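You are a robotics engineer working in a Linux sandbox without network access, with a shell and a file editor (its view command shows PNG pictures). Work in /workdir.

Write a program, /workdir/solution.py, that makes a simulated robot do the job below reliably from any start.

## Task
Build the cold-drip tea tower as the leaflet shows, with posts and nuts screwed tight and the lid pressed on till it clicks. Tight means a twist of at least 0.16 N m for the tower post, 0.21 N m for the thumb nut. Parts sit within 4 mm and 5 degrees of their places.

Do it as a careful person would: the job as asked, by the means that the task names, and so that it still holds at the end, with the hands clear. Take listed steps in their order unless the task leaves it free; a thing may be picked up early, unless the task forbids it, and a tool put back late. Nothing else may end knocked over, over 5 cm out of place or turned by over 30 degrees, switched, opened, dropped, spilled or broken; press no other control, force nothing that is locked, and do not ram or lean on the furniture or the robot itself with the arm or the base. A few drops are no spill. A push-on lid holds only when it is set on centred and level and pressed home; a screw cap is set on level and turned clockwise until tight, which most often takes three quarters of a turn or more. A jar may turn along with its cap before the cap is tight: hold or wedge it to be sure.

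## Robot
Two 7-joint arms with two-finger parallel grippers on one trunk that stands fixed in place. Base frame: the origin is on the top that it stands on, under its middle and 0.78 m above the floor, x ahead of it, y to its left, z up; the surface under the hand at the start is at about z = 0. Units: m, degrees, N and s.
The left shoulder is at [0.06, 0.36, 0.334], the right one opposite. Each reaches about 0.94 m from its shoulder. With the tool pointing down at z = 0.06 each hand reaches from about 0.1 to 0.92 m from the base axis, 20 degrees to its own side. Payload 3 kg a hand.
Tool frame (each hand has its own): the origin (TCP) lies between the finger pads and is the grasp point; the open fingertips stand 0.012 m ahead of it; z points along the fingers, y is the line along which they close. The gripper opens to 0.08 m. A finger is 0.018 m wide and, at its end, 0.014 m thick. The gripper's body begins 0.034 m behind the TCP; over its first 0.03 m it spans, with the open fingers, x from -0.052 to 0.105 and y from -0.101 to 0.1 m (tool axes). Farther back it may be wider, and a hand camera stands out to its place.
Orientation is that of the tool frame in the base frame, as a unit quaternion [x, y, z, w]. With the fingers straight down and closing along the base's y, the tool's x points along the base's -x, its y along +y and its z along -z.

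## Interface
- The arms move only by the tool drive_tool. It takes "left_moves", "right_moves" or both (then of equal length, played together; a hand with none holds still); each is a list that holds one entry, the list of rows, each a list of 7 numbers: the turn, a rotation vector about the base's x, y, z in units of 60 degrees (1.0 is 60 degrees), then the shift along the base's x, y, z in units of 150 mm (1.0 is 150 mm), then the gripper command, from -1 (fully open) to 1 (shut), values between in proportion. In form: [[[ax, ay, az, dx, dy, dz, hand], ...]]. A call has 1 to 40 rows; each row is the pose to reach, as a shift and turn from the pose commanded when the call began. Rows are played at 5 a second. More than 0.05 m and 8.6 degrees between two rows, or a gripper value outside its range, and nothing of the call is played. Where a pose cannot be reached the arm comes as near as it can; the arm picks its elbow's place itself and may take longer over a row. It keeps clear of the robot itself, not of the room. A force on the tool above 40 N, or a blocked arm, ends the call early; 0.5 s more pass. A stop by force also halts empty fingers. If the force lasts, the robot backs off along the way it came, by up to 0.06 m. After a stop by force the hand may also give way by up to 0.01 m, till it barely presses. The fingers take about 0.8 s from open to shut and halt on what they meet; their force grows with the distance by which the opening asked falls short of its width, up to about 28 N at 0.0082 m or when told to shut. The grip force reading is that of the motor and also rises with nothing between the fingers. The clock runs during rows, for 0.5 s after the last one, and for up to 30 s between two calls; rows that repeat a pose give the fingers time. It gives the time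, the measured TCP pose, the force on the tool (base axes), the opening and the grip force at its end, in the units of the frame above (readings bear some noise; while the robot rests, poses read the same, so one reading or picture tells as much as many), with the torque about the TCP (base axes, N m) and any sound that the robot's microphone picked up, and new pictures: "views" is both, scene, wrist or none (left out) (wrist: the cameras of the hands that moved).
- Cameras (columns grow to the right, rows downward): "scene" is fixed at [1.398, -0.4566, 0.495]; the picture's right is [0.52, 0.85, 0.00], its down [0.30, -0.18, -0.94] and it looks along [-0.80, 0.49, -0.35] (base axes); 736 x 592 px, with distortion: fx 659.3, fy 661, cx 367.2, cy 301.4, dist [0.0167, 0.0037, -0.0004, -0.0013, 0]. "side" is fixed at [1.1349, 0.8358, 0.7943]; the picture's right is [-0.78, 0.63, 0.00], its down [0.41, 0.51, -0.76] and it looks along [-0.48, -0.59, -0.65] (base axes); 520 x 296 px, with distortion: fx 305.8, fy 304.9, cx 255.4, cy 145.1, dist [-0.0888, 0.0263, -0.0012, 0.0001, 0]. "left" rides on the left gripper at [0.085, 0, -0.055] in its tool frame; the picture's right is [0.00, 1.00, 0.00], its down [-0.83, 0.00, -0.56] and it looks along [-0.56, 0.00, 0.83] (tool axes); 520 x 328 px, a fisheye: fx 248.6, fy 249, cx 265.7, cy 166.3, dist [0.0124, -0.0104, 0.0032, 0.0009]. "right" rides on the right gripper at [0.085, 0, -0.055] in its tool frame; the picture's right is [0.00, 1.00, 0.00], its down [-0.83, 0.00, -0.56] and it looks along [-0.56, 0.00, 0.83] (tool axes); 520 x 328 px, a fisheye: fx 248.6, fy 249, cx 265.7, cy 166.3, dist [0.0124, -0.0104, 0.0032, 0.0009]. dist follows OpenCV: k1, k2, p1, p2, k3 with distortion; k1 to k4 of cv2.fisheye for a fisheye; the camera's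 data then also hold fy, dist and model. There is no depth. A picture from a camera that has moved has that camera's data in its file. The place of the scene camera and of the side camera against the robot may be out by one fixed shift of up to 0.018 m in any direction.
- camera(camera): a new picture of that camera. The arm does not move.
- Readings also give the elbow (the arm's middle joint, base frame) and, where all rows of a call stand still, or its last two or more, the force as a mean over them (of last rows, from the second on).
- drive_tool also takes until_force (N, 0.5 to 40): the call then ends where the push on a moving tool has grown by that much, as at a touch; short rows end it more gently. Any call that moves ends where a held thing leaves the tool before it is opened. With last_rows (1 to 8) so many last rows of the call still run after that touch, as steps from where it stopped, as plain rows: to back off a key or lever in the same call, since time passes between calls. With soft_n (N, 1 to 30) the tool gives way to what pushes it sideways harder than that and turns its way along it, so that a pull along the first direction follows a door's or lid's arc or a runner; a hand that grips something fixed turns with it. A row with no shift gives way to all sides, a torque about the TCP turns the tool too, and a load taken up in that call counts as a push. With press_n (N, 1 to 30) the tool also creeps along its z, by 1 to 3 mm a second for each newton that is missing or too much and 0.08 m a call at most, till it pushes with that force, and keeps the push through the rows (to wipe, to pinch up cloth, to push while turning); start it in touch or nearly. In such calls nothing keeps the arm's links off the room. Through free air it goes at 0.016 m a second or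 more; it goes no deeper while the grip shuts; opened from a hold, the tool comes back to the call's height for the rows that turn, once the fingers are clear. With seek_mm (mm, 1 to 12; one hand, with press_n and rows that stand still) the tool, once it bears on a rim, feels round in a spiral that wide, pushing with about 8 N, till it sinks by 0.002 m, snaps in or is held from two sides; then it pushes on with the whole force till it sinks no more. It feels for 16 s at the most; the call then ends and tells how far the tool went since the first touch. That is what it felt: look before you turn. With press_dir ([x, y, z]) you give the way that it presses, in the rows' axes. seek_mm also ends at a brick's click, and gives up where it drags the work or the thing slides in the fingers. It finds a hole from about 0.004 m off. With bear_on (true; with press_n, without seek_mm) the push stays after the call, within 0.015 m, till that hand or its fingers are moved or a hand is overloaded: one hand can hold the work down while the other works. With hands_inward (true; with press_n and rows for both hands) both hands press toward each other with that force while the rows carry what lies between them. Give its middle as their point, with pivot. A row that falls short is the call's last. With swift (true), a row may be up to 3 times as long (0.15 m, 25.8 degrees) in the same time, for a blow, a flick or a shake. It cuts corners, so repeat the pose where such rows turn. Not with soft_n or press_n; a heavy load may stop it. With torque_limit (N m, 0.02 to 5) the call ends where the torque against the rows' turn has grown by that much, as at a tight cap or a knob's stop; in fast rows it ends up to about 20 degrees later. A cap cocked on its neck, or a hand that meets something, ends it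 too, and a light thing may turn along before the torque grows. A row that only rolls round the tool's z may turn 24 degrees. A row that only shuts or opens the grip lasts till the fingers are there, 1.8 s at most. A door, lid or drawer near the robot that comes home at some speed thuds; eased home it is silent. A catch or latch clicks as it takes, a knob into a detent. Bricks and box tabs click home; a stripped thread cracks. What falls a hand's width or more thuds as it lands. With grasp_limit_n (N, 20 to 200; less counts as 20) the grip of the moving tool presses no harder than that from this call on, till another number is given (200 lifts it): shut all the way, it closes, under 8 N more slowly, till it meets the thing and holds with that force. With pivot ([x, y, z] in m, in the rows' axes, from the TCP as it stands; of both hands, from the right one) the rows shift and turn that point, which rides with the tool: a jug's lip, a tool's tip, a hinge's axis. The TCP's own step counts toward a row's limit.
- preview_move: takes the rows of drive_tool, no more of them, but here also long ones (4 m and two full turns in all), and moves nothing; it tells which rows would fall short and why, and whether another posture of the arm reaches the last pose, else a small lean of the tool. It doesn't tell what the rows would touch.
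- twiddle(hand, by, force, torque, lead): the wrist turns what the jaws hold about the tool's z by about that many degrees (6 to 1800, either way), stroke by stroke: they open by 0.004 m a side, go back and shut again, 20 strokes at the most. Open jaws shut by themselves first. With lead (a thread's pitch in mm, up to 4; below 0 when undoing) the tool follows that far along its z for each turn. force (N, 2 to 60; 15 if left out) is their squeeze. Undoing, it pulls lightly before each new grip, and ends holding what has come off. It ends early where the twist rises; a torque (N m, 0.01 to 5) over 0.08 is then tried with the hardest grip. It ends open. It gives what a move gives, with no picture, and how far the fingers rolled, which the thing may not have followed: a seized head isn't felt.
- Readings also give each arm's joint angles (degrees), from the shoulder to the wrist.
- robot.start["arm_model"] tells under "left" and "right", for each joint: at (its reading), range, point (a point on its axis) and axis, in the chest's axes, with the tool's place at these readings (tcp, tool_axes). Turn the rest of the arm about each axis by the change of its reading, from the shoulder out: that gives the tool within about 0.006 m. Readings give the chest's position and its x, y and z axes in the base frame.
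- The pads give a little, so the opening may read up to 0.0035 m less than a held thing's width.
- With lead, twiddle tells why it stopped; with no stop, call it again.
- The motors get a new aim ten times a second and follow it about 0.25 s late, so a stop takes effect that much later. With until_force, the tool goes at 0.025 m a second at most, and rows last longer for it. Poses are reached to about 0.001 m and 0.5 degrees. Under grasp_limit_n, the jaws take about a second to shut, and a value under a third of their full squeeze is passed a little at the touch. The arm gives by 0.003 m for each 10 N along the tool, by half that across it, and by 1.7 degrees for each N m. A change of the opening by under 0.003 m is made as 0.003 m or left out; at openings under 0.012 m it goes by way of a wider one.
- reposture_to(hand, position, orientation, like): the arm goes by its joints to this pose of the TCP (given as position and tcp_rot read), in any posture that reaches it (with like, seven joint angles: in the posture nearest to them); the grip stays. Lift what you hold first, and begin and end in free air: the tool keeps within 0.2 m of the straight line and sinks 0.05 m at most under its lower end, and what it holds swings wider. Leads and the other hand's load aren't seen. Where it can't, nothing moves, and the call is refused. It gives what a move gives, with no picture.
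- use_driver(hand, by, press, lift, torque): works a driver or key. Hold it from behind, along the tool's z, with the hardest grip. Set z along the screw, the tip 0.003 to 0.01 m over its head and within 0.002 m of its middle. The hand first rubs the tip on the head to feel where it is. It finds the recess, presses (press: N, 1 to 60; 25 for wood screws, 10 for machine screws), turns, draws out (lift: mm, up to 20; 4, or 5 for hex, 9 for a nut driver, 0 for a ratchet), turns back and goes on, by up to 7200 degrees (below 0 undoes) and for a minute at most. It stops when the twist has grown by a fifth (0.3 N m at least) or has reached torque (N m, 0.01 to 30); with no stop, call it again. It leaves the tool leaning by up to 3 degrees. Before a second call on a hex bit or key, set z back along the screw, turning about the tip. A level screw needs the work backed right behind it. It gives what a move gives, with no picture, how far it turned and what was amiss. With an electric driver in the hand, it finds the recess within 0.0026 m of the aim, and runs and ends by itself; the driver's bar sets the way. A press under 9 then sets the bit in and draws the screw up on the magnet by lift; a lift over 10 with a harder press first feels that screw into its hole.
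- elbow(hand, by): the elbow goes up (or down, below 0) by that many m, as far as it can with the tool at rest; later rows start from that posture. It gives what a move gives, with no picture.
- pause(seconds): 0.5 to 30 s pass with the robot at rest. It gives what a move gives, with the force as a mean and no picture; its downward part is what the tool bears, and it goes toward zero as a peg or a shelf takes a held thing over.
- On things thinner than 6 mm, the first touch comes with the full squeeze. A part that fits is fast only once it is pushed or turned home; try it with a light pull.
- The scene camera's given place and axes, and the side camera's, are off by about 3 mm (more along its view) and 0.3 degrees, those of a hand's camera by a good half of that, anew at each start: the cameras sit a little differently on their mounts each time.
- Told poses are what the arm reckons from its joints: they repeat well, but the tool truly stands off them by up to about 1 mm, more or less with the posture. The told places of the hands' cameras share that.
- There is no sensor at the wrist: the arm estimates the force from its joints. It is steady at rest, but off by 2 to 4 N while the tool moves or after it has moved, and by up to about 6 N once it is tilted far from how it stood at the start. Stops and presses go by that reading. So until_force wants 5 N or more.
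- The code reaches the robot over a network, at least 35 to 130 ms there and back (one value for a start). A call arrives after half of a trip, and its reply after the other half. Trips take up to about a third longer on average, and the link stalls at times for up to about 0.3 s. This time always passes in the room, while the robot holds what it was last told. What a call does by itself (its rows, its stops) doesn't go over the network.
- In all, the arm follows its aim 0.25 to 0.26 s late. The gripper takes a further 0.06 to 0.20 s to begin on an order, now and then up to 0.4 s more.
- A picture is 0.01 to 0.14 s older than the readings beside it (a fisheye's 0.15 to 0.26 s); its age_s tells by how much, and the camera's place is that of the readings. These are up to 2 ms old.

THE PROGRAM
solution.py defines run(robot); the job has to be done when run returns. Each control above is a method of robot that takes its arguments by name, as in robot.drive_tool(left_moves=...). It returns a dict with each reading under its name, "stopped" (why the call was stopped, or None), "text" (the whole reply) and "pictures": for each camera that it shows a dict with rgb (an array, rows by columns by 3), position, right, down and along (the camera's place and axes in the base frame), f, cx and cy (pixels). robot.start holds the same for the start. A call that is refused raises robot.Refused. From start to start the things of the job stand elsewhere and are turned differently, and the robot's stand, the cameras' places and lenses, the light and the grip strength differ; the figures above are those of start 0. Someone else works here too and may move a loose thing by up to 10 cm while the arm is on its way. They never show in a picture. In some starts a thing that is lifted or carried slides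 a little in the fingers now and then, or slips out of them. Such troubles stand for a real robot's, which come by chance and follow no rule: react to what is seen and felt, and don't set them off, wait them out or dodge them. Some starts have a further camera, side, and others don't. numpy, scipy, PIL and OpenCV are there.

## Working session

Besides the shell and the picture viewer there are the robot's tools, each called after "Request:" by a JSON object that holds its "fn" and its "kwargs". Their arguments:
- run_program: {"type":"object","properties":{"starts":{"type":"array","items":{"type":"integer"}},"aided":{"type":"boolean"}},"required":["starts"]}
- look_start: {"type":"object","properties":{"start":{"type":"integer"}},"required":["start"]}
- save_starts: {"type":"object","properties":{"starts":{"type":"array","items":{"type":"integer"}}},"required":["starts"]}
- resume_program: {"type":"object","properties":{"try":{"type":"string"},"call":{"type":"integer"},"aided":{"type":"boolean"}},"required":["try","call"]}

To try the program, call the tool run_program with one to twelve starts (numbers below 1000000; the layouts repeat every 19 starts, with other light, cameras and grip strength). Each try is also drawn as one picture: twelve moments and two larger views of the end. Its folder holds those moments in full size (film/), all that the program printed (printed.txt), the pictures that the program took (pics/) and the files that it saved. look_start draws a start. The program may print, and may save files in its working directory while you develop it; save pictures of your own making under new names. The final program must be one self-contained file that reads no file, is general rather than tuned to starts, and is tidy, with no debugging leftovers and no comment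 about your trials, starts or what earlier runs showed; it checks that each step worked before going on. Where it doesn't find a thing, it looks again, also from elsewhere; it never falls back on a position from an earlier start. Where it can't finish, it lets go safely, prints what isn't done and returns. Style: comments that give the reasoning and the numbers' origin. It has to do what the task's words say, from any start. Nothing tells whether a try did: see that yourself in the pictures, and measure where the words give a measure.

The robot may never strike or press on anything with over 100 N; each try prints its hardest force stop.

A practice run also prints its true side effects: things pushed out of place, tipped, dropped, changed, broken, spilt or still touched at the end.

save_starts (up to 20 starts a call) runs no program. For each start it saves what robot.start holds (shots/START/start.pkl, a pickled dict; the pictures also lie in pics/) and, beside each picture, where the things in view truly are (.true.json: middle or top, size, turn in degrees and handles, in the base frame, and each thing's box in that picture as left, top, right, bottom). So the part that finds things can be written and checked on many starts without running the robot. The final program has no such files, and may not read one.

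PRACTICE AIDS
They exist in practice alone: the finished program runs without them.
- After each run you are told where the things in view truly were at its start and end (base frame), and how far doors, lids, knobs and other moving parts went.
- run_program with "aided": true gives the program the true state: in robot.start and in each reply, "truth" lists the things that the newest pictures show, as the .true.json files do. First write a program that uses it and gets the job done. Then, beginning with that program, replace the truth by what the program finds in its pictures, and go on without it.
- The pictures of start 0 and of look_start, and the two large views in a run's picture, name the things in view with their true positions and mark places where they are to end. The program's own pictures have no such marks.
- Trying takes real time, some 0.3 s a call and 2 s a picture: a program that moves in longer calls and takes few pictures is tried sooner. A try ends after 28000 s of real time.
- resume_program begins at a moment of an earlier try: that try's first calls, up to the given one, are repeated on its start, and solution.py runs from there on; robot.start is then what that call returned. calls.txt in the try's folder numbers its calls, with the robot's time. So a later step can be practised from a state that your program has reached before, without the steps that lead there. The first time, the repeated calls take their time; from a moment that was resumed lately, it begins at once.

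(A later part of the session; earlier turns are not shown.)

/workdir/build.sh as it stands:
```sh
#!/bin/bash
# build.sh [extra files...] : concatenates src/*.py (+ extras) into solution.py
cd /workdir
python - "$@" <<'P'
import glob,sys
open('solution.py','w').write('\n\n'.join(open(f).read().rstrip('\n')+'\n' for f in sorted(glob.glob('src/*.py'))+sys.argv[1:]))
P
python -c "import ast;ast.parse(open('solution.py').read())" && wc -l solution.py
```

```bash
cd /workdir && cat src/f_arm.py src/g_bench.py
```

```text
# ---------------------------------------------------------------- moving an arm

WIDE_OPEN = 0.08
Stance = namedtuple("Stance", "cost tool joints")


class Arm:
    """One arm: its readings, what it holds, and the ways to move it."""
    ROW_TIME, ROW_TURN, ROWS = 0.2, 8.0, 40     # what drive_tool allows, with a little to spare

    def __init__(self, robot, side):
        self.robot, self.side = robot, side
        chest = frame(robot.start["chest position"], robot.start["chest axes"])
        self.linkage = Linkage(robot.start["arm_model"][side], chest)
        self.mount = np.eye(4)      # the camera's true pose in its told frame
        self.asked = WIDE_OPEN      # the opening last asked for
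        self.load = None            # the thing in the fingers
        self.hold = None            # and its pose in the tool frame
        self.source = None          # a stance in which it can be lowered if all else fails
        self.dead_ends = []         # postures to which no way was found
        self.sounds = ""            # what was heard during this arm's moves with the present part
        self.read(robot.start)

    def read(self, reply):
        def own(name):
            return np.array(reply[f"{self.side}_{name}"])
        self.reply = reply
        self.tool = frame(own("position"), Rotation.from_quat(own("tcp_rot")).as_matrix().T)
        self.joints, self.opening = own("joint angles"), float(own("grip_width"))
        self.sounds += reply.get("heard") or ""
        if self.load:
            self.load.pose = self.tool @ self.hold
            if self.opening < 0.003 or "left the tool" in (reply["stopped"] or ""):     # no part is that thin
                lost, self.load = self.load, None
                raise Failed(f"the {lost.name} has slipped out of the {self.side} hand")

    def drive(self, poses, openings=None, **options):
        """Play one row for each pose; gives whether the robot stopped early.

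        Rows count from the pose last commanded. Counting them from the measured pose instead
        is the same in free air, and under load it keeps the push.
        """
        openings = np.broadcast_to(self.asked if openings is None else openings, len(poses))
        for first in range(0, len(poses), self.ROWS):
            rows = [[*turn_between(self.tool, pose) / 60, *(pose - self.tool)[:3, 3] / 0.15,
                     1 - 2 * opening / WIDE_OPEN]
                    for pose, opening in zip(poses[first:first + self.ROWS], openings[first:])]
            self.read(self.robot.drive_tool(**{f"{self.side}_moves": [np.array(rows).tolist()]}, **options))
            self.asked = openings[first + len(rows) - 1]
            if self.reply["stopped"]:
                return True
        return False

    def way(self, *goals, speed=0.15):
        """Rows along straight lines through the goals."""
        poses = [self.tool]
        for goal in goals:
            start = poses[-1]
            count = int(1 + max(np.linalg.norm((goal - start)[:3, 3]) / (speed * self.ROW_TIME),
                                np.linalg.norm(turn_between(start, goal)) / self.ROW_TURN))
            poses += [between(start, goal, (k + 1) / count) for k in range(count)]
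        return poses[1:]

    def move(self, *goals, speed=0.15, opening=None):
        """Go through free air, and make sure of arriving."""
        stopped = self.drive(self.way(*goals, speed=speed), opening)
        if stopped or np.linalg.norm((goals[-1] - self.tool)[:3, 3]) > 0.012:
            raise Failed(f"the {self.side} hand did not get where it was sent: {self.reply['stopped']}")

    def lower(self, goal):
        """Go the last bit slowly, and stop at once if the hand meets something; gives whether it arrived."""
        for _ in range(2):      # the force estimate can jump by itself
            self.drive(self.way(goal, speed=0.025), until_force=8)
            if np.linalg.norm((goal - self.tool)[:3, 3]) < 0.003:
                return True
        return False

    def look(self):
        """A picture by a call of its own: one that came with a move could be older than the move's end."""
        self.drive([self.tool], views="wrist")
        return View(self.reply["pictures"][self.side], self.tool, self.opening, self.mount, self.load)

    def set_fingers(self, opening, **options):
        self.drive([self.tool] * 2, opening, **options)

    def grip(self, width, squeeze=200):
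        """Shut the fingers on a thing of about that width; a squeeze of 200 N means no limit."""
        self.set_fingers(0, grasp_limit_n=squeeze)
        if not -0.0045 < self.opening - width < 0.003:      # the pads give by up to 3.5 mm
            raise Failed(f"the {self.side} hand closed to {self.opening:.3f} m on a part of {width:.3f} m")

    def stance(self, tools, obstacles, opening, approach=0.08, sweep=()):
        """The cheapest of these tool poses to come straight down on, or None if none is clear.

        sweep lists motions that the tool must be able to follow from there. Narrow gaps,
        joints near their limits, a leaning tool and an elbow turned aside all cost.
        """
        if not len(tools):
            return None
        tools = np.asarray(tools)
        leans = 180 - tilt_of(tools)
        wrists = ((0, 50), (0, 140), (-90, 90), (90, 90))       # a leaning tool is reached in several ways
        seeds = np.array([(k, swivel, *wrist) for k, lean in enumerate(leans) for swivel in (0, -25, 25, -55, 55)
                          for wrist in (wrists if lean > 25 else wrists[:1])])
        joints, spare = self.linkage.solve(tools[seeds[:, 0]], seeds[:, 1:])
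        for posture in self.dead_ends:
            spare[np.abs(joints - posture).max(1) < 15] = -1
        which, joints, spare = seeds[spare > 3, 0], joints[spare > 3], spare[spare > 3]
        if not len(which):
            return None
        column = [shift(z=rise) for rise in spaced(0, approach, 0.027)]
        gap = Obstacles.FAR
        for motions in (column, sweep):
            moved = joints
            for motion in motions:
                moved, left = self.linkage.follow(moved, motion @ tools[which], rounds=4)
                spare = np.minimum(spare, left)
                gap = np.minimum(gap, obstacles.gaps(self.linkage.balls(moved), self.linkage.radii))
        costs = ((leans[which] / 40) ** 2 + np.abs(joints[:, 2]) / 100
                 + 4 * np.exp(-spare / 10) + 6 * np.exp(-gap / 0.01))
        best, judged = None, set()
        for k in sorted(np.flatnonzero((spare > 3) & (gap > 0.005)), key=costs.__getitem__):
            if best and costs[k] > best.cost:
                break
            if which[k] not in judged:
                judged.add(which[k])
                fingers, body = obstacles.hand_gaps([*column, *sweep] @ tools[which[k]], opening).min(0)
                cost = costs[k] + 2 * np.exp(-fingers / 0.004) + 6 * np.exp(-body / 0.007)
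                if fingers > 0.0005 and body > 0.0035 and (not best or cost < best.cost):
                    best = Stance(cost, tools[which[k]], joints[k])
        return best

    def route(self, stance, obstacles, least_rise, margin):
        """The lowest way to a point above the stance that keeps the margin: a rise and the postures after it."""
        linkage = self.linkage
        hand = np.concatenate([lattice(*(spaced(a, b, 0.025) for a, b in zip(*box[:2])))
                               for box in hand_boxes(self.opening)])
        if self.load:
            hand = np.vstack([hand, apply(self.hold, self.load.shape.cloud[::3])])

        def clear(joints):
            return ((obstacles.gaps(apply(linkage.tools(joints), hand)) > margin)
                    & (obstacles.gaps(linkage.balls(joints), linkage.radii) > margin / 2))

        def column(tool, joints, least):
            for rise in np.arange(least, 0.42, 0.04):
                if rise:
                    (joints,), spare = linkage.follow(joints, shift(z=rise) @ tool[None])
                    if spare[0] < 0:
                        return
                if clear(joints[None]):
                    yield rise, joints

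        def height(way):        # a load that slips out should not fall far
            (first, _), (last, _), (arch, _) = way
            return max(self.tool[2, 3] + first, stance.tool[2, 3] + last) + (first + last) / 5 + np.sqrt(arch) / 20

        hoist = np.array([0, -1, 0, 0, 0, 1, 0])    # shoulder up and wrist down: the tool rises, upright
        arches = [(0, ()), *product((8, 16, 28, 45), ((0.5,), (0.1, 0.9)))]
        ways = product(column(self.tool, self.joints, 0), column(stance.tool, stance.joints, least_rise), arches)
        for (rise, start), (_, end), (arch, shares) in sorted(ways, key=height):
            tops = [np.clip(start + share * (end - start) + arch * hoist, linkage.low + 3, linkage.high - 3)
                    for share in shares]
            legs = [np.linspace(a, b, 4 + int(np.abs(b - a).max() / 3)) for a, b in pairwise([start, *tops, end])]
            if all(clear(leg[::5]).all() and clear(leg).all() for leg in legs):
                return rise, [joints for leg in legs for joints in self.stops(leg)]
        return None

    def stops(self, leg):
        """Where to stop on a way by the joints: reposture_to lets the tool stray by 0.2 m and sag by 0.05 m."""
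        path = self.linkage.tools(leg)[:, :3, 3]
        stray = np.linalg.norm(path - np.linspace(path[0], path[-1], len(path)), axis=1).max()
        if stray < 0.15 and min(path[0, 2], path[-1, 2]) - path[:, 2].min() < 0.03:
            return [leg[-1]]
        return self.stops(leg[:len(leg) // 2 + 1]) + self.stops(leg[len(leg) // 2:])

    def travel(self, stance, obstacles, least_rise=0.0):
        """Rise, then swing by the joints to a point above the stance.

        Going by the joints keeps the elbow in the planned place; rows would let it wander.
        """
        route = self.route(stance, obstacles, least_rise, 0.025) or self.route(stance, obstacles, least_rise, 0.01)
        if not route:
            self.dead_ends.append(stance.joints)
            raise NoWay(f"there is no clear way for the {self.side} arm")
        rise, postures = route
        if rise:
            self.move(shift(z=rise) @ self.tool)
        for joints in postures:
            self.take_posture(joints)

    def take_posture(self, joints, halvings=3):
        """A swing that the robot refuses is made in halves, and in the end by rows."""
        tool = self.linkage.tools(joints[None])[0]
        try:
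            self.read(self.robot.reposture_to(
                hand=self.side, position=tool[:3, 3].tolist(), like=joints.tolist(),
                orientation=Rotation.from_matrix(tool[:3, :3]).as_quat().tolist()))
        except self.robot.Refused:
            if halvings:
                self.take_posture((self.joints + joints) / 2, halvings - 1)
                self.take_posture(joints, halvings - 1)
            else:
                self.move(tool)
        if self.reply["stopped"]:
            raise Failed(f"the {self.side} arm stopped on its way: {self.reply['stopped']}")
# ---------------------------------------------------------------- the table and what is on it

KIT = [POST, POST, CARAFE, FUNNEL, PALE_SHELF, CHAMBER, STONE, SPREADER, DARK_SHELF, NUT, NUT, TANK, LID]
BYSTANDERS = [BLOCK, BOWL, BOWL, BOWL]
CLEAR_CUT = (BASE, BLOCK, CARAFE, FUNNEL, STONE, SPREADER, NUT, LID)     # sharp edges, known height
IN_REACH = (0.12, -0.70), (0.98, 0.80)      # corners of the part of the table that is searched

# Where the right camera looks from (x, y, yaw), in three directions for the calibration;
# the left one's places mirror these about the middle of the searched part.
STATIONS = ((0.40, -0.28, 0), (0.64, -0.42, 0), (0.64, -0.12, 0), (0.55, -0.10, 90),
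            (0.50, -0.12, 180), (0.56, -0.44, 150), (0.76, -0.27, 180))
STATION_HEIGHT, STATION_PITCH = 0.41, 20    # the fingers pass well over the leaflet, the tallest thing
SURVEY_OFFSETS = ((0, 0, 0), (-0.04, 0.08, 30), (0.02, -0.08, -30))
# Yaws and pitches for a close look from the robot's side; with the last the hand is behind the camera.
AIMS = ((0, 0), (-25, 0), (25, 0), (0, -20), (180, 60))


class Bench:
    """Both arms and all that is known about the things on the table."""

    def __init__(self, robot):
        self.arms = [Arm(robot, side) for side in ("right", "left")]
        self.parked, self.calibrated = set(), False
        self.surveys, self.chart = 0, None
        self.loose = []         # parts still to be fitted, and things that only stand there
        self.tower = []         # the base and the parts on it

    def obstacles(self, without=()):
        things = [thing for thing in self.loose + self.tower if thing not in without]
        if not things:          # before the first look, anything up to the leaflet's height may be anywhere
            things = [Thing(Shape("unknown", boxes=board(1.0, 1.6, 0)), shift(0.5, 0, 0.27))]
        return Obstacles(things)

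    def park(self, arm):
        """Send an arm out to its own side, where it is in neither the way nor the view."""
        if arm not in self.parked:
            if not self.visit(arm, [tool_pose((0.36, 1.75 * arm.linkage.shoulder[1], 0.42))]):
                raise Failed(f"the {arm.side} arm cannot be sent aside")
            self.parked.add(arm)

    def use(self, arm):
        """Only one arm is over the table at a time."""
        for other in self.arms:
            if other is not arm:
                self.park(other)
        self.parked.discard(arm)

    def nearer_arm(self, thing):
        return min(self.arms, key=lambda arm: np.linalg.norm(thing.middle - arm.linkage.shoulder))

    def visit(self, arm, tools):
        """Go to the best of these tool poses, or as low above it as is clear; gives whether there was one."""
        obstacles = self.obstacles(without=[arm.load])
        stance = arm.stance(tools, obstacles, arm.opening, approach=0)
        if stance:
            with suppress(NoWay):
                arm.travel(stance, obstacles)
                return True
        return False

    def close_looks(self, arm, point):
        """Pictures of a spot from four sides, each from as near as the hand can get."""
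        self.use(arm)
        views = []
        for side in (-90, 0, 90, 180):
            aims = np.array([tool_pose(point, side + yaw, pitch) for yaw, pitch in AIMS])
            if any(self.visit(arm, aims @ shift(*-CAMERA - away * SIGHT)) for away in (0.17, 0.23, 0.32)):
                views.append(arm.look())
        return views

    def overview(self, arm):
        """Pictures of the arm's half of the table; each survey takes them from other places."""
        self.use(arm)
        dx, dy, dyaw = SURVEY_OFFSETS[self.surveys % len(SURVEY_OFFSETS)]
        views = []
        for x, y, yaw in STATIONS:
            if arm.side == "left":
                y, yaw = np.sum(IN_REACH, 0)[1] - y, -yaw
            tool = tool_pose((x + dx, y + dy, STATION_HEIGHT), yaw + dyaw, STATION_PITCH) @ shift(*-CAMERA)
            if self.visit(arm, [tool, shift(z=0.06) @ tool]):
                views.append(arm.look())
        return views

    def survey(self, places):
        """Look over the whole table; find the base and all that is not yet on it.

        places gives, by shape, further spots on which a missing part may have come to lie.
        """
        views = {arm: self.overview(arm) for arm in self.arms}
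        self.surveys += 1
        before, wanted = self.loose, KIT + BYSTANDERS
        for part in self.tower[1:]:
            wanted.remove(part.shape)
        if not self.calibrated:
            self.read_chart(sum(views.values(), []), wanted)
            for arm in self.arms:
                self.calibrate_camera(arm, views[arm])
            self.calibrated = True
        self.read_chart(sum(views.values(), []), wanted)
        doubts = []
        for part in (thing for thing in self.loose if thing.shape in KIT):
            as_before = not before or any(alike(part, old) for old in before)
            if as_before and part.match > SURE or stands_in_block(part):
                wanted.remove(part.shape)
            else:
                doubts.append(part)
        for shape in (shape for shape in wanted if shape in KIT):
            self.hunt(self.suspects(shape, doubts, places))

    def read_chart(self, views, wanted):
        self.chart = Chart(views, *IN_REACH)
        fixed = scenery(self.chart)
        for base in search(self.chart, [BASE], fixed):
            self.tower = self.tower or [base]
            self.move_tower(onto(self.tower[0], base.pose))
        if not self.tower:
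            raise Failed("the tower's base is not to be seen")
        self.loose = fixed + search(self.chart, wanted, fixed + self.tower, self.loose)

    def suspects(self, shape, doubts, places):
        """Guesses for a part that has toppled, fallen or been moved: the chart's first, then in any pose."""
        for guess in doubts:
            if guess.shape is shape and guess in self.loose:
                self.loose.remove(guess)
                yield guess
        known = self.tower + [thing for thing in self.loose if thing.match > SURE or thing.shape in (LEAFLET, shape)]
        guesses = choose([guess for spots in hiding_places(self.chart, shape, known)
                          for guess in tumbled_guesses(shape, self.chart.views, spots, 4)], [shape] * 3, known)
        if shape in places:
            guesses += tumbled_guesses(shape, self.chart.views, places[shape], 1, self.screens(self.tower[0]))
        yield from ranked(guesses)

    def hunt(self, guesses):
        """Look closely at one guess after the other till the part is found."""
        found = []
        for guess in guesses:
            if guess.middle[0] > 0.2:       # behind that stand the robot's own feet
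                found += self.examine(guess)
            if any(thing.match > SURE for thing in found):
                break
        self.loose += [thing for thing in ranked(found)[:1] if thing.match > LIKELY]

    def examine(self, guess):
        """The guess and its part in all other tilts there, fitted to close pictures and rated."""
        self.loose.append(guess)        # the hand has to keep clear of it
        views = self.close_looks(self.nearer_arm(guess), guess.middle)
        self.loose.remove(guess)
        views += nearest_views(guess, self.chart.views, 4 - len(views))
        doubt = np.clip(guess.shape.height / 3, 0.018, 0.036)       # a long part may be misplaced along its sides
        spots = np.append(guess.middle[:2], guess.cloud()[:, 2].min()) + level_shifts(doubt, 0.002)
        screens = self.screens(guess)
        return [settle(guess, views, LOOSE, screens), *tumbled_guesses(guess.shape, views, spots, 11, screens)]

    def calibrate_camera(self, arm, views):
        """Calibrate on the overview, then again with close looks all round one part.

        The overview alone leaves the camera up to 2 mm off along its line of sight.
        """
        marks = [thing for thing in self.loose + self.tower[:1] if thing.shape in CLEAR_CUT
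                 and tilt_of(thing.pose) < 1 and agreement([thing], nearest_views(thing, views)) > SEEN]
        if not marks:
            raise Failed(f"the {arm.side} camera sees nothing to be calibrated on")
        calibrate(marks, views)
        near = min(marks, key=lambda thing: np.linalg.norm(thing.middle - arm.linkage.shoulder - 0.55 * EX))
        close = self.close_looks(arm, near.at(near.shape.height))
        calibrate([thing for thing in marks if agreement([thing], close) > 1.5 * SEEN], views + close)

    def screens(self, *things):
        """What may hide the things: a hand's load, and their neighbours but for those of glass."""
        near = [other for other in self.loose + self.tower if other.shape not in (CARAFE, *VESSELS, TEAPOT)
                and np.linalg.norm((other.middle - things[0].middle)[:2]) < other.shape.radius + 0.1]
        return [other for other in {*near, *(arm.load for arm in self.arms)} if other and other not in things]

    def locate(self, things, views, slack):
        """Correct the pose of a part, or of the whole tower, which should be within a centimetre of it."""
        if not views:
            raise Failed(f"no hand can get a look at the {things[0].name}")
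        screens, found = self.screens(*things), [copy(thing) for thing in things]
        slide(found, views, level_shifts(0.01, 0.001), screens)
        fit(found, views, slack, screens)
        here, *along = agreement(found, views[-3:], np.outer((0, -0.005, 0.005), found[0].pose[:3, 0]), screens)
        if here < LIKELY or here < max(along) + 0.03:     # a board that was moved lengthwise keeps its long edges
            raise Failed(f"the {things[0].name} is not where it was")
        for thing, there in zip(things, found):
            thing.pose, thing.match = there.pose, here

    def move_tower(self, motion):
        for part in self.tower:
            part.pose = motion @ part.pose

    def locate_tower(self, views):
        """The light base creeps when it is worked on. Each fit starts from the table, so errors don't add up.

        Funnel, stone and spreader have 2 to 3 mm of play and bear nothing, so they are left out.
        """
        base = self.tower[0].pose
        self.move_tower(shift(*base[:2, 3]) @ turn(heading(base[:3, 0]) * EZ) @ inverse(base))
        riders = {part: inverse(self.tower[0].pose) @ part.pose
                  for part in self.tower if part.shape in (FUNNEL, STONE, SPREADER)}
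        self.locate([part for part in self.tower if part not in riders], views, STANDING)
        for part, place in riders.items():
            part.pose = self.tower[0].pose @ place
```

```bash
cd /workdir && cat src/h_handling.py
```

```text
# ---------------------------------------------------------------- picking up and setting down

Grip = namedtuple("Grip", "width gape pose fits")   # pose: of the tool, in the part's frame
Plan = namedtuple("Plan", "cost arm grip stance")


def grips(width, height, pitches, fits=True, x=0, spare=9):
    """Grips (sizes in mm) with the tool pitched either way; those that fit may go onto the tower."""
    return [Grip(width / 1000, (width + 2 * spare) / 1000, tool_pose((x / 1000, 0, height / 1000), 0, signed), fits)
            for pitch in pitches for signed in sorted({pitch, -pitch}, reverse=True)]


def shelf_grips(x):
    """The more a shelf leans, the higher and closer the lower finger must stay to clear the table.

    One that leans out of the hand's reach is held by two opposite edges: across 58 by 12 mm, that is at 12 degrees.
    """
    depths = ((15, 9), (17.5, 5.5), (19.5, 4))
    deep, = grips(59, 13, [0], True, x, 6)
    return ([grip for height, spare in depths for grip in grips(58, height, [0], True, x, spare)]
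            + [deep._replace(pose=turn(roll * EX, 0.006 * EZ) @ deep.pose) for roll in (12, -12)]
            + [grip for height, spare in depths[1:] for grip in grips(58, height, [0, 20, 40], False, 0, spare)])


# The fingertips stand 12 mm past the grip's height. Pitched grips reach farther, and they
# set a toppled vessel upright. The pale shelf is held off its middle, which lets a post rise
# into the gap between the hand's body and its camera.
GRIPS = {
    POST: grips(14, 193, [0]) + grips(14, 183, [30], False) + grips(22.5, 80, [60, 75, 90], False),
    CARAFE: grips(55, 42, [0]) + grips(55, 52, [20]) + grips(55, 58, [0, 35]) + grips(55, 54, [60], False),
    FUNNEL: grips(57, 28, [0, 15, 30, 45]),
    PALE_SHELF: shelf_grips(x=-41),
    CHAMBER: grips(52, 56, [0, 20]) + grips(52, 64, [0, 20, 35, 50, 65]) + grips(52, 50, [80, 90, 100]),
    STONE: grips(11.5, 42, [0]) + grips(11.5, 36, [15, 30, 45], False),
    SPREADER: grips(54, 20, [0, 15, 30, 45]),
    DARK_SHELF: shelf_grips(x=0),
    NUT: grips(28, 15, [0]) + grips(28, 17, [15, 30, 45], False) + grips(28, 15, [60], False),
    TANK: grips(58, 84, [0]) + grips(58, 96, [20, 35, 50, 65]) + grips(58, 65, [90]) + grips(58, 45, [90]),
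    LID: grips(17.5, 29, [0]) + grips(17.5, 32, [15, 30, 45], False),
}

# Grips from below or from the side, for a part that has turned over: the other hand takes it by its top.
CATCHES = {
    POST: grips(22.5, 80, [90, 120]),
    CARAFE: grips(55, 10, [180, 160, 130]),
    FUNNEL: grips(57, 12.5, [180, 160]) + grips(57, 21, [140]),
    CHAMBER: grips(52, 30, [180, 150, 120]),
    STONE: grips(42, 3, [170, 145, 120]),
    SPREADER: grips(54, 4, [180, 160]) + grips(54, 12, [140]),
    NUT: grips(28, 1, [180, 160]) + grips(28, 0, [140]),
    TANK: grips(58, 31, [180, 150]) + grips(58, 45, [120, 90]),
    LID: grips(58, 9, [180, 160, 140, 120]),
}
MEETING = (0.48, 0.0, 0.47)     # midway between the arms, and a hand's half width above the finished tower

# Where a part goes: its foot's place on its support; how far above that it may first touch;
# how far above it the part still stands when the hand lets go; and whether it then slides home.
Seat = namedtuple("Seat", "support place entry proud slides", defaults=(0.0, False))

TOUCH = 6           # the least push that stands out from the force estimate's error of up to 4 N
# Spots to try, spread like a sunflower's seeds, two to the square mm: a thread catches within 0.7 mm only,
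# the other parts within twice that.
PECKS = np.array([0.0004 * np.sqrt(k) * apply(turn(137.5 * k * EZ), EX) for k in range(48)])
THREADED, LEAD = (POST, NUT), 0.00125     # both threads are M8
FIRST_STROKE = 160      # enough for a thread to catch, so that the part stands by itself


def stroke(point, angle, step=23):
    """The motions of a clockwise stroke about the upright axis through a point, sinking with the thread.

    A row that only rolls the tool may turn by up to 24 degrees.
    """
    return [shift(z=-LEAD * done / 360) @ turn(-done * EZ, point) for done in spaced(0, angle, step)[1:]]


def upright(tool):
    """Whether a hand leans so little that its camera shows what lies below the fingers."""
    return tilt_of(tool) > 140


def cost_of(plan):
    return plan.cost if plan else np.inf


def goal_of(seat):
    return seat.support.pose @ seat.place


def onto(part, goal):
    """The least motion that takes a part to a goal, given that it looks the same turned."""
    if part.shape.is_round:
        return shift(*(goal - part.pose)[:3, 3]) @ turn(swing(part.pose[:3, 2], goal[:3, 2]), part.pose[:3, 3])
    return max(goal @ spins(part.shape) @ inverse(part.pose), key=np.trace)


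class Handler(Bench):
    """A bench whose arms carry parts from place to place."""

    def __init__(self, robot):
        super().__init__(robot)
        self.blocked = []       # grasps on the way to which the hand met something unseen
        self.creep = []         # shifts that the tower may yet make, for plans made in advance

    def landing(self, arm, shape, hold, seat, obstacles, opening):
        """The stance in which a part held so is let go on its seat."""
        tools = shift(z=seat.proud) @ goal_of(seat) @ spins(shape) @ inverse(hold)
        threaded = seat.proud and shape in THREADED
        return arm.stance(tools, obstacles, opening, max(seat.entry - seat.proud + 0.035, 0.06),
                          stroke(goal_of(seat)[:3, 3], FIRST_STROKE) if threaded else ())

    def grasps(self, part, grip):
        """The tool's poses for a grip, but for those with one finger above the other, which would roll the part."""
        tools = part.pose @ spins(part.shape) @ grip.pose
        tools = tools[np.abs(tools[:, 2, 1]) < 0.4]
        for tried in self.blocked:
            same_place = np.linalg.norm(tools[:, :3, 3] - tried[:3, 3], axis=1) < 0.002
            tools = tools[~(same_place & (np.abs(tools[:, :3, 1] @ tried[:3, 1]) > 0.8))]
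        return tools

    def plan(self, part, seat, fitting):
        """The cheapest hand and grip that take a part to a seat in one go, or None."""
        crept = [thing.moved(motion) for thing, motion in product(self.tower, self.creep)]
        around, others = Obstacles([*self.loose, *self.tower, *crept, part]), self.obstacles(without=[part])
        best = None
        for grip, arm in product(GRIPS[part.shape], self.arms):
            if grip.fits or not fitting:
                budget = cost_of(best) - 0.7    # the earlier grips are the surer ones
                pick = arm.stance(self.grasps(part, grip), around, grip.gape)
                if pick and pick.cost < budget:
                    land = self.landing(arm, part.shape, inverse(grip.pose), seat, others, grip.width + 0.01)
                    if land and pick.cost + land.cost < budget:
                        best = Plan(pick.cost + land.cost, arm, grip, pick)
        return best

    def resting_places(self, part):
        """Seats where a part can wait for another hand or grip: in the block, or on bare table."""
        others = [thing for thing in self.loose + self.tower if thing is not part]
        for block in (thing for thing in others if thing.shape is BLOCK):
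            for place in BLOCK_SEATS.get(part.shape, ()):
                there = Thing(part.shape, block.pose @ place)
                if not any(overlap(there, thing) for thing in others if thing is not block):
                    yield Seat(block, place, BLOCK_TOP - place[2, 3])
        if part.shape in VESSELS:       # they don't stand on their nozzles
            return
        radius, offsets, yaws = GRIPS[part.shape][0].gape / 2 + 0.01, (-0.06, 0, 0.06), (0, 90)
        if part.shape.is_round:
            radius, offsets, yaws = max(radius, part.shape.radius), [0], [0]
        for place in (turn(yaw * EZ) for yaw in yaws):
            spots = self.chart.free_spots(others, radius + 0.013, np.outer(offsets, place[:3, 0]))
            reaches = np.array([np.linalg.norm(spots - arm.linkage.shoulder, axis=1) for arm in self.arms])
            strains = np.abs(reaches - np.clip(reaches, 0.55, 0.72))        # neither folded nor stretched
            costs = np.vstack([strains, strains.sum(0)]) + np.linalg.norm(spots - part.middle, axis=1) / 4
            for k in dict.fromkeys(np.argsort(costs)[:, :20].flat):     # the best for either arm, and for both
                yield Seat(Thing(None, shift(*spots[k])), place, 0.003)

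    def relay(self, part, future, seat):
        """Bring a part to where a hand can fetch it when the bench has become future; gives whether that could be."""
        rests = list(self.resting_places(part))
        onward = [cost_of(future.plan(Thing(part.shape, goal_of(rest)), seat, fitting=True)) for rest in rests]
        rests = [rests[k] for k in np.argsort(onward) if onward[k] < np.inf]
        ways = ((plan, rest) for rest in rests if (plan := self.plan(part, rest, fitting=False)))
        if ways := list(islice(ways, 4)):
            plan, rest = min(ways, key=lambda way: way[0].cost)
            self.pick(part, plan)
            self.leave(plan.arm, rest)
            return True
        top, others = GRIPS[part.shape][0], self.obstacles(without=[part])
        for grip, (giver, taker) in product(CATCHES.get(part.shape, ()), permutations(self.arms)):
            pick = giver.stance(self.grasps(part, grip), self.obstacles(), grip.gape)
            for rest in rests if pick and self.meeting(giver, taker, part.shape, inverse(grip.pose), grip, top) else ():
                taker.source = self.landing(taker, part.shape, inverse(top.pose), rest, others, top.gape)
                if taker.source:
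                    self.pick(part, Plan(pick.cost, giver, grip, pick))
                    self.hand_over(giver, taker, grip, top)
                    self.leave(taker, rest)
                    return True
        return False

    def meeting(self, giver, taker, shape, hold, given, taken):
        """The stances in which the hands face each other with a part between them, or None."""
        facing = shift(*MEETING) @ turn(swing(EZ, EY * giver.linkage.shoulder[1])) @ inverse(taken.pose)
        offer = giver.stance(facing @ spins(shape) @ inverse(hold), self.obstacles(without=[giver.load]),
                             given.gape, approach=0)
        if not offer:
            return None
        hand = Thing(Shape("hand", boxes=hand_boxes(given.width) + hand_boxes(given.gape)), offer.tool)
        tools = facing @ spins(shape) @ taken.pose
        room = Obstacles([hand]).hand_gaps(tools, taken.width).min(1)      # most where the jaws are crossed
        ready = taker.stance(tools[room > max(0.9 * room.max(), 0.002)] @ shift(z=-0.1),
                             self.obstacles(without=[giver.load]), taken.gape, 0, [shift(*0.1 * tools[0, :3, 2])])
        return ready and (offer, ready, hand)

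    def hand_over(self, giver, taker, given, taken):
        """Pass the load from one hand's grip to the other's, and draw the hands apart whatever happens."""
        part, meeting = giver.load, self.meeting(giver, taker, giver.load.shape, giver.hold, given, taken)
        if not meeting:
            raise Failed(f"the {part.name} cannot be handed over as it sits in the fingers")
        offer, ready, hand = meeting
        giver.travel(offer, self.obstacles(without=[part]))
        self.parked.discard(taker)
        taker.set_fingers(taken.gape)
        taker.travel(ready, Obstacles([*self.loose, *self.tower, hand]))
        self.measure_hold(giver, giver.look())
        grasp = max(part.pose @ spins(part.shape) @ taken.pose, key=lambda tool: np.trace(inverse(tool) @ taker.tool))
        try:
            taker.move(grasp @ shift(z=-0.07))
            if not taker.lower(grasp):
                raise Failed(f"the hands met each other over the {part.name}")
            taker.grip(taken.width)
            giver.load, taker.load, taker.hold = None, part, inverse(taker.tool) @ part.pose
        finally:
            for arm in sorted(self.arms, key=lambda arm: bool(arm.load)):
                if not arm.load:
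                    arm.set_fingers(min(arm.opening + 0.016, WIDE_OPEN))
                arm.drive(arm.way(arm.tool @ shift(z=-0.1), speed=0.06))
        self.use(taker)
        self.measure_hold(taker, taker.look())

    def pick(self, part, plan):
        """Grip and lift a part. It is looked at twice on the way down, since it may have been moved."""
        arm = plan.arm
        self.use(arm)
        arm.travel(plan.stance, self.obstacles(), 0.08)
        grasp = inverse(part.pose) @ plan.stance.tool
        just_over = max(part.cloud()[:, 2].max() + 0.018 - plan.stance.tool[2, 3], 0.02)
        views = []
        for rise in (0.08, min(just_over, 0.06)):
            arm.move(shift(z=rise) @ part.pose @ grasp, opening=plan.grip.gape)
            views.append(arm.look())
            self.locate([part], views[-1:], freedom(part))
        self.locate([part], views, freedom(part))
        arm.move(shift(z=rise) @ part.pose @ grasp)
        if not arm.lower(part.pose @ grasp):
            self.blocked.append(part.pose @ grasp)
            raise Failed(f"the {arm.side} hand met something beside the {part.name}")
        arm.grip(plan.grip.width)
        off_centre = apply(inverse(arm.tool), apply(part.pose, grasp[:3, 3]))[1]
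        arm.load, arm.hold = part, shift(y=-off_centre) @ inverse(arm.tool) @ part.pose
        arm.source = Stance(0, arm.tool, arm.joints)
        arm.move(shift(z=0.06) @ arm.tool, speed=0.06)
        self.measure_hold(arm, arm.look())

    def measure_hold(self, arm, view):
        """See how the load sits: between flat pads it can slide, and pivot about the line that joins them."""
        part, (x, y, z, tcp) = arm.load, arm.tool[:3].T
        screens = self.screens(part)
        modes = np.kron(np.eye(2), arm.tool[:3, :3]) * (0.002, 0.001, 0.002, 0.3, 2, 0.3)
        slips = lattice(spaced(-0.018, 0.018, 0.0015), spaced(-0.012, 0.036, 0.0015)) @ (x, z)
        tried = [part.moved(turn(pivot * y, tcp)) for pivot in (*range(-7, 8), *range(-100, 101, 4))]
        tried.sort(key=lambda thing: -slide([thing], [view], slips, screens))
        tried = [copy(part)] + tried[:3]
        for thing in tried:
            fit([thing], [view], modes, screens, (4, 3, 2, 1.5), tcp)
            judge(thing, [view], screens)

        def merit(thing):   # most often nothing has slipped, and a rim next to the part can look like it pivoted
            pivot = np.linalg.norm(turn_between(part.pose, thing.pose))
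            return thing.match + 0.03 * (thing is tried[0]) - min(pivot / 150, 0.15)

        best = max(tried, key=merit)
        if best.match < SEEN:
            raise Failed(f"the {part.name} is not seen in the fingers")
        part.pose, part.match, arm.hold = best.pose, best.match, inverse(arm.tool) @ best.pose

    def check_load(self, arm, seat, views=()):
        """Measure the load and its support in one picture, so that the camera's own error drops out."""
        view = arm.look()
        self.measure_hold(arm, view)
        if upright(arm.tool) and seat.support in self.tower:
            self.locate_tower([*views, view])
        elif upright(arm.tool) and seat.support in self.loose:
            with suppress(Failed):      # from close by, the ends of the block may be out of the picture
                self.locate([seat.support], [view], STANDING)

    def set_down(self, arm, seat):
        """Bring the load onto a seat, planning anew when it turns in the fingers on the way."""
        pecks = iter(PECKS if arm.load.shape in THREADED else 2 * PECKS[:16])
        for _ in range(4):
            with suppress(Turned):
                return self.carry_to(arm, seat, pecks)
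        return self.carry_to(arm, seat, pecks)

    def carry_to(self, arm, seat, pecks):
        """Carry the load to a seat and lower it there by touch.

        Where it catches, it is lifted and tried beside: sliding it about would drag the light base along.
        """
        part, obstacles = arm.load, self.obstacles(without=[arm.load])
        leeway = shift(z=0.002)     # a plan that only just cleared must not fail on the measurement's noise
        stance = self.landing(arm, part.shape, leeway @ arm.hold, seat, obstacles, arm.opening + 0.01)
        if not stance:
            raise Failed(f"the {part.name} cannot be set down as it sits in the fingers")
        arm.travel(stance, obstacles, seat.entry - seat.proud + 0.03)

        def over(height, aside=np.zeros(3)):
            tool = shift(*aside) @ onto(part, shift(z=height) @ goal_of(seat)) @ arm.tool
            if np.linalg.norm(swing(tool[:3, 2], stance.tool[:3, 2])) > 5:      # the stance no longer vouches for it
                raise Turned(f"the {part.name} has turned in the fingers")
            return tool

        self.measure_hold(arm, arm.look())
        views = []
        if part.shape in SHELVES and seat.support in self.tower:       # a shelf hides the tower from straight above
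            for aside in np.array([(-0.015, -0.11, 0), (-0.015, 0.11, 0)]) @ arm.tool[:3, :3].T * (1, 1, 0):
                arm.drive(arm.way(over(seat.entry + 0.035), over(seat.entry + 0.035, aside)))
                views.append(arm.look())
        arm.move(over(seat.entry + 0.03), over(seat.entry + 0.012))
        self.check_load(arm, seat, views)
        near = 0.0037 if part.shape in THREADED else 0.0028     # about half of what a miss leaves it too high
        for aside in pecks:
            arm.move(over(seat.entry + 0.006), over(seat.entry + 0.003, aside), speed=0.05)
            overshoot = 0 if seat.slides else 0.003
            touched = arm.drive(arm.way(over(seat.proud - overshoot, aside), speed=0.012), until_force=TOUCH)
            if part.shape is STONE and not touched:     # behind the chamber's glass it is too faint to be measured
                return
            self.check_load(arm, seat, views)
            if not seat.support.shape and part.shape is not POST and part.cloud()[:, 2].min() < near:
                return      # on the table a squat part rights itself, should it hang askew
            high = part.pose[2, 3] - goal_of(seat)[2, 3] - seat.proud
            if high < near and tilt_of(part.pose) < 4:
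                return
            arm.move(shift(z=max(seat.entry - seat.proud - high, 0) + 0.006) @ arm.tool, speed=0.05)
        raise Failed(f"the {part.name} does not go into its place")

    def let_go(self, arm):
        arm.load = None
        arm.set_fingers(min(arm.opening + 0.012, WIDE_OPEN))
        arm.drive(arm.way(shift(z=0.06) @ arm.tool, speed=0.1))

    def leave(self, arm, rest):
        part = arm.load
        self.set_down(arm, rest)
        self.let_go(arm)
        part.pose = onto(part, goal_of(rest)) @ part.pose

    def put_aside(self, arm):
        """Stand the load on a free place; failing that, lower it by touch where it was taken from."""
        self.use(arm)
        try:
            self.measure_hold(arm, arm.look())
            obstacles = self.obstacles(without=[arm.load])
            rests = list(self.resting_places(arm.load))
            costs = [cost_of(self.landing(arm, arm.load.shape, arm.hold, rest, obstacles, arm.opening + 0.018))
                     for rest in rests]
            if np.isfinite(costs).any():
                return self.leave(arm, rests[np.argmin(costs)])
        except Failed as trouble:
            print(f"While putting a part aside, {trouble}.")
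        if arm.load:
            arm.travel(arm.source, self.obstacles(without=[arm.load]), 0.06)
            arm.lower(arm.source.tool)
        return self.let_go(arm)

    def free_hands(self):
        """After a failure: draw back from the work, and get rid of what is still held."""
        for arm in sorted(self.arms, key=lambda arm: bool(arm.load)):
            if arm.load:
                self.put_aside(arm)
            elif arm not in self.parked:
                self.let_go(arm)
```

```bash
cd /workdir && cat src/i_tower.py
```

```text
# ---------------------------------------------------------------- the tower

# The leaflet's steps after the base: the part, what it sits on, where along and above
# that one's foot, and the rest of its Seat.
STEPS = (
    (POST, BASE, -POST_X, BASE_TOP, 0.014, 0.0055),
    (POST, BASE, POST_X, BASE_TOP, 0.014, 0.0055),
    (CARAFE, BASE, 0, 0.015, 0.005),
    (FUNNEL, CARAFE, 0, 0.046, 0.017),
    (PALE_SHELF, BASE, 0, 0.115, 0.126, 0.028, True),
    (CHAMBER, PALE_SHELF, 0, -0.010, 0.022),
    (STONE, CHAMBER, 0, 0.026, 0.046, 0.0185, True),
    (SPREADER, CHAMBER, 0, 0.065, 0.007),
    (DARK_SHELF, BASE, 0, 0.215, 0.026),
    (NUT, BASE, -POST_X, 0.227, 0.014, 0.0075),
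    (NUT, BASE, POST_X, 0.227, 0.014, 0.0075),
    (TANK, DARK_SHELF, 0, -0.014, 0.026),
    (LID, TANK, 0, 0.096, 0.008, 0.003),
)
STROKE = 250            # the last joint has 328 degrees

# Post and nut both have eight flats. Jaws that squeeze with 20 N are forced open over the corners
# by about 0.35 N m on the post, and by more on the wider nut: well above the 0.16 and 0.21 N m
# that are asked for. With the squeeze limited, they act as a torque wrench that strips no thread.
SQUEEZE = 23
WRENCHES = {POST: grips(22.5, 85, [56, 64, 74, 90], spare=14), NUT: grips(28, 15, [0])}
LID_PRESSES = (29, 36)      # a push fit takes up to 24 N, and the force estimate may be 4 N off
SETBACKS = 6                # failures in a row before giving up


def is_seated(part, seat):
    """Whether a part sits as it should when a hand has just let go of it."""
    return sits(part, shift(z=0 if seat.slides else seat.proud) @ goal_of(seat))


def sits(part, goal):
    """The task allows 4 mm and 5 degrees."""
    return np.linalg.norm((part.pose - goal)[:3, 3]) < 0.004 and tilt_of(part.pose) < 5


class Builder(Handler):
    """Works through the leaflet."""

    def __init__(self, robot):
        super().__init__(robot)
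        self.unfastened = None      # the seat of the tower's last part, till that is screwed or pressed home
        self.laid_out = False       # whether each loose part lies where it can be fetched in its turn

    def next_seat(self):
        """The shape of the part that goes on next, and its seat."""
        shape, under, x, z, *rest = STEPS[len(self.tower) - 1]
        return shape, Seat(next(part for part in self.tower if part.shape is under), shift(x, 0, z), *rest)

    def next_part(self):
        """The loose part that goes on next and the plan to get it there; it needs none if it has fallen into place."""
        shape, seat = self.next_seat()
        parts = [thing for thing in self.loose if thing.shape is shape]
        for part in parts:
            if is_seated(part, seat):
                return part, None
        for part in parts:
            if plan := self.plan(part, seat, fitting=True):
                return part, plan
        return (parts[0] if parts else None), None

    def take_stock(self):
        """Survey the table and the seat onto which the last part may have fallen, twice if a part is missing."""
        places = {}
        if 0 < len(self.tower) <= len(STEPS):
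            shape, seat = self.next_seat()
            side = spaced(-0.016, 0.016, 0.004)
            places[shape] = apply(goal_of(seat), lattice(side, side, spaced(0, seat.entry, 0.004)))
        for _ in range(2):
            self.survey(places)
            if sum(thing.shape in KIT for thing in self.loose + self.tower) == len(KIT):
                break
        self.laid_out = False

    def lay_out(self):
        """Go through the remaining steps in thought, and move now what no hand could fetch in its turn.

        A part may lie out of reach of the hand that reaches its seat, or behind the grown tower.
        If there is no room for it yet, there may be after the next step.
        """
        self.laid_out = True
        if len(self.tower) == 1:
            self.order_studs()
        future = copy(self)
        future.creep = [shift(x, y) for x, y in product((-0.012, 0.012), repeat=2)]
        while len(future.tower) <= len(STEPS):
            (shape, seat), (part, plan) = future.next_seat(), future.next_part()
            future.loose = [thing for thing in future.loose if thing is not part]
            self.loose.sort(key=lambda thing: thing is part)    # so twins are taken in this order later
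            if part and not plan and not is_seated(part, seat):
                self.laid_out &= self.relay(part, future, seat)
            future.tower = [*future.tower, Thing(shape, goal_of(seat))]

    def fit_next(self):
        """Fetch the next part, set it on its seat and see that it sits there."""
        if not self.laid_out:
            self.lay_out()
        (shape, seat), (part, plan) = self.next_seat(), self.next_part()
        if plan:
            arm = plan.arm
            if not upright(plan.grip.pose):     # the hand won't see the tower once it holds the part
                self.locate_tower(self.close_looks(arm, goal_of(seat)[:3, 3]))
            self.pick(part, plan)
            for hand in self.arms:
                hand.sounds = ""
            self.set_down(arm, seat)
            if shape in THREADED:
                arm.move(*stroke(arm.tool[:3, 3], FIRST_STROKE) @ arm.tool)
            self.let_go(arm)
        elif part and not is_seated(part, seat):
            raise Failed(f"no hand can get the {shape.name} to its place")
        else:       # it has fallen into its place; if it is nowhere to be seen, the tower may hide it there
            part = part or Thing(shape, goal_of(seat))
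            arm = self.nearer_arm(part)
        self.inspect(arm, part, seat, 0 if seat.slides else seat.proud)
        self.loose = [thing for thing in self.loose if thing is not part]
        self.tower.append(part)
        self.unfastened = seat if shape in (*THREADED, LID) else None

    def inspect(self, arm, part, seat, proud=0.0):
        """See that a part sits in its place: from where the hand is, if that is above it; in doubt, from all sides."""
        def seen_in(views):
            self.locate_tower(views)
            goal = part.pose = shift(z=proud) @ goal_of(seat)
            self.locate([part], views, LOOSE)
            well, part.pose = sits(part, goal), goal
            return well

        part.pose = shift(z=proud) @ goal_of(seat)
        above = upright(arm.tool) and np.linalg.norm(arm.tool[:2, 3] - part.middle[:2]) < 0.06
        with suppress(Failed):
            if above and seen_in([arm.look()]):
                return
        if not seen_in(self.close_looks(arm, part.at(part.shape.height))):
            raise Failed(f"the {part.name} does not sit in its place")

    def plan_stroke(self, part, choice, angle, obstacles):
        """The cheapest hand and grip for turning a fitted part by that angle, or None."""
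        sweep = stroke(part.middle, angle, min(angle / 5, 23))
        ways = [(arm, grip, arm.stance(self.grasps(part, grip), obstacles, grip.gape, 0.06, sweep))
                for arm, grip in product(self.arms, choice)]
        return min((Plan(way[2].cost, *way) for way in ways if way[2]), key=cost_of, default=None)

    def order_studs(self):
        """Begin with the stud that will be harder to get at once the other post stands."""
        base, = self.tower
        posts = [Thing(POST, base.pose @ shift(x, 0, BASE_TOP)) for x in (-POST_X, POST_X)]
        obstacles = Obstacles([base, *posts, *(thing for thing in self.loose if thing.shape is not POST)])
        first, second = (cost_of(self.plan_stroke(post, WRENCHES[POST], 45, obstacles)) for post in posts)
        if second > first:
            base.pose = base.pose @ turn(180 * EZ)

    def reach_for(self, part, plan):
        """Bring the open hand round a fitted part."""
        if not plan:
            raise Failed(f"no hand can get at the {part.name} on the tower")
        _, arm, grip, stance = plan
        self.use(arm)
        arm.set_fingers(grip.gape)
        arm.travel(stance, self.obstacles())
        arm.move(shift(z=0.04) @ stance.tool)
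        if not arm.lower(stance.tool):
            self.blocked.append(stance.tool)
            raise Failed(f"the {arm.side} hand met something beside the {part.name}")

    def run_down(self, part, seat):
        """Spin a part down its thread from above, finding the tower anew for each stroke."""
        grip = GRIPS[part.shape][0]
        grip = grip._replace(gape=grip.width + 0.03)
        plan = self.plan_stroke(part, [grip], STROKE, self.obstacles())
        self.reach_for(part, plan)
        arm, grasp = plan.arm, inverse(part.pose) @ plan.stance.tool
        high, stops = seat.proud, 0
        while high > -LEAD / 2 and stops < 2:       # a single stop may come from the torque estimate's drift
            self.locate_tower([arm.look()])
            arm.move(part.pose @ grasp)
            arm.grip(grip.width, SQUEEZE)
            start = arm.tool
            stops = stops + 1 if arm.drive(stroke(start[:3, 3], STROKE) @ start, torque_limit=0.35) else 0
            angle = max((heading(start[:3, 0]) - heading(arm.tool[:3, 0]) + 20) % 360 - 20, 1)
            arm.set_fingers(grip.gape)
            arm.drive(stroke(start[:3, 3], -angle) @ arm.tool)
            high -= LEAD * angle / 360
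            part.pose = shift(z=max(high, 0)) @ goal_of(seat)
        self.let_go(arm)
        self.inspect(arm, part, seat)

    def tighten(self, part):
        """Turn a part by its flats till it stays behind; gives whether it did.

        Then the corners force the jaws apart by 1.3 mm or more in each eighth of a turn,
        whereas the opening keeps within 0.3 mm as long as the part follows.
        """
        for angle in (45, 30):      # where room is short, two thirds of a flat mostly do
            plan = self.plan_stroke(part, WRENCHES[part.shape], angle, self.obstacles())
            if plan:
                break
        self.reach_for(part, plan)
        _, arm, grip, stance = plan
        for _ in range(4):
            arm.grip(grip.width, SQUEEZE)
            openings = [arm.opening]
            for tool in stroke(arm.tool[:3, 3], angle, 7.5) @ arm.tool:
                arm.drive(arm.way(tool))
                openings.append(arm.opening)
            arm.set_fingers(grip.gape)
            arm.move(stance.tool)
            tight = np.maximum(np.diff(openings), 0).sum() > 0.0008
            if tight:
                break
        self.let_go(arm)
        return tight

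    def screw_home(self, part, seat):
        for _ in range(3):
            self.run_down(part, seat)
            if self.tighten(part):
                return
        raise Failed(f"the {part.name} does not get tight")

    def press_home(self, lid, seat):
        """Push the lid on with a fingertip on either side of its knob, which leaves it free to centre itself."""
        plan = self.plan_stroke(lid, grips(17.5, 31, [0], spare=5), 1, self.obstacles())
        self.reach_for(lid, plan)
        arm = plan.arm
        for press in LID_PRESSES:
            arm.drive(arm.way(shift(z=-0.035) @ plan.stance.tool, speed=0.008), until_force=press)
            arm.move(plan.stance.tool, speed=0.05)
            if any(click in hand.sounds for click, hand in product(("click", "snap"), self.arms)):
                self.let_go(arm)
                return self.inspect(arm, lid, seat)
        raise Failed("the tank lid does not click")

    def fasten(self):
        part = self.tower[-1]
        (self.press_home if part.shape is LID else self.screw_home)(part, self.unfastened)
        self.unfastened = None

    def work_left(self):
        left = [f"fit the {shape.name}" for shape, *_ in STEPS[max(len(self.tower) - 1, 0):]]
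        return [f"fasten the {self.tower[-1].name}", *left] if self.unfastened else left

    def build(self, troubles):
        """Take step after step. After a failure nothing that was known is trusted: all is looked for anew."""
        setbacks = 0
        while self.work_left() and setbacks < SETBACKS:
            try:
                if setbacks:
                    self.free_hands()
                if setbacks or not self.tower:
                    self.take_stock()
                if self.unfastened:
                    self.fasten()
                else:
                    self.fit_next()
                setbacks = 0
            except troubles as trouble:
                print(f"Setback: {trouble}.")
                setbacks += 1


def run(robot):
    builder, troubles = Builder(robot), (Failed, robot.Refused)
    builder.build(troubles)
    if builder.work_left():
        with suppress(*troubles):
            builder.free_hands()
    for arm in builder.arms:
        with suppress(*troubles):
            builder.park(arm)
    print(f"Not done: {', '.join(builder.work_left())}." if builder.work_left() else "The tea tower is built.")
```

```bash
cd /workdir && ./build.sh devhook.py
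```

```text
2155 solution.py
```

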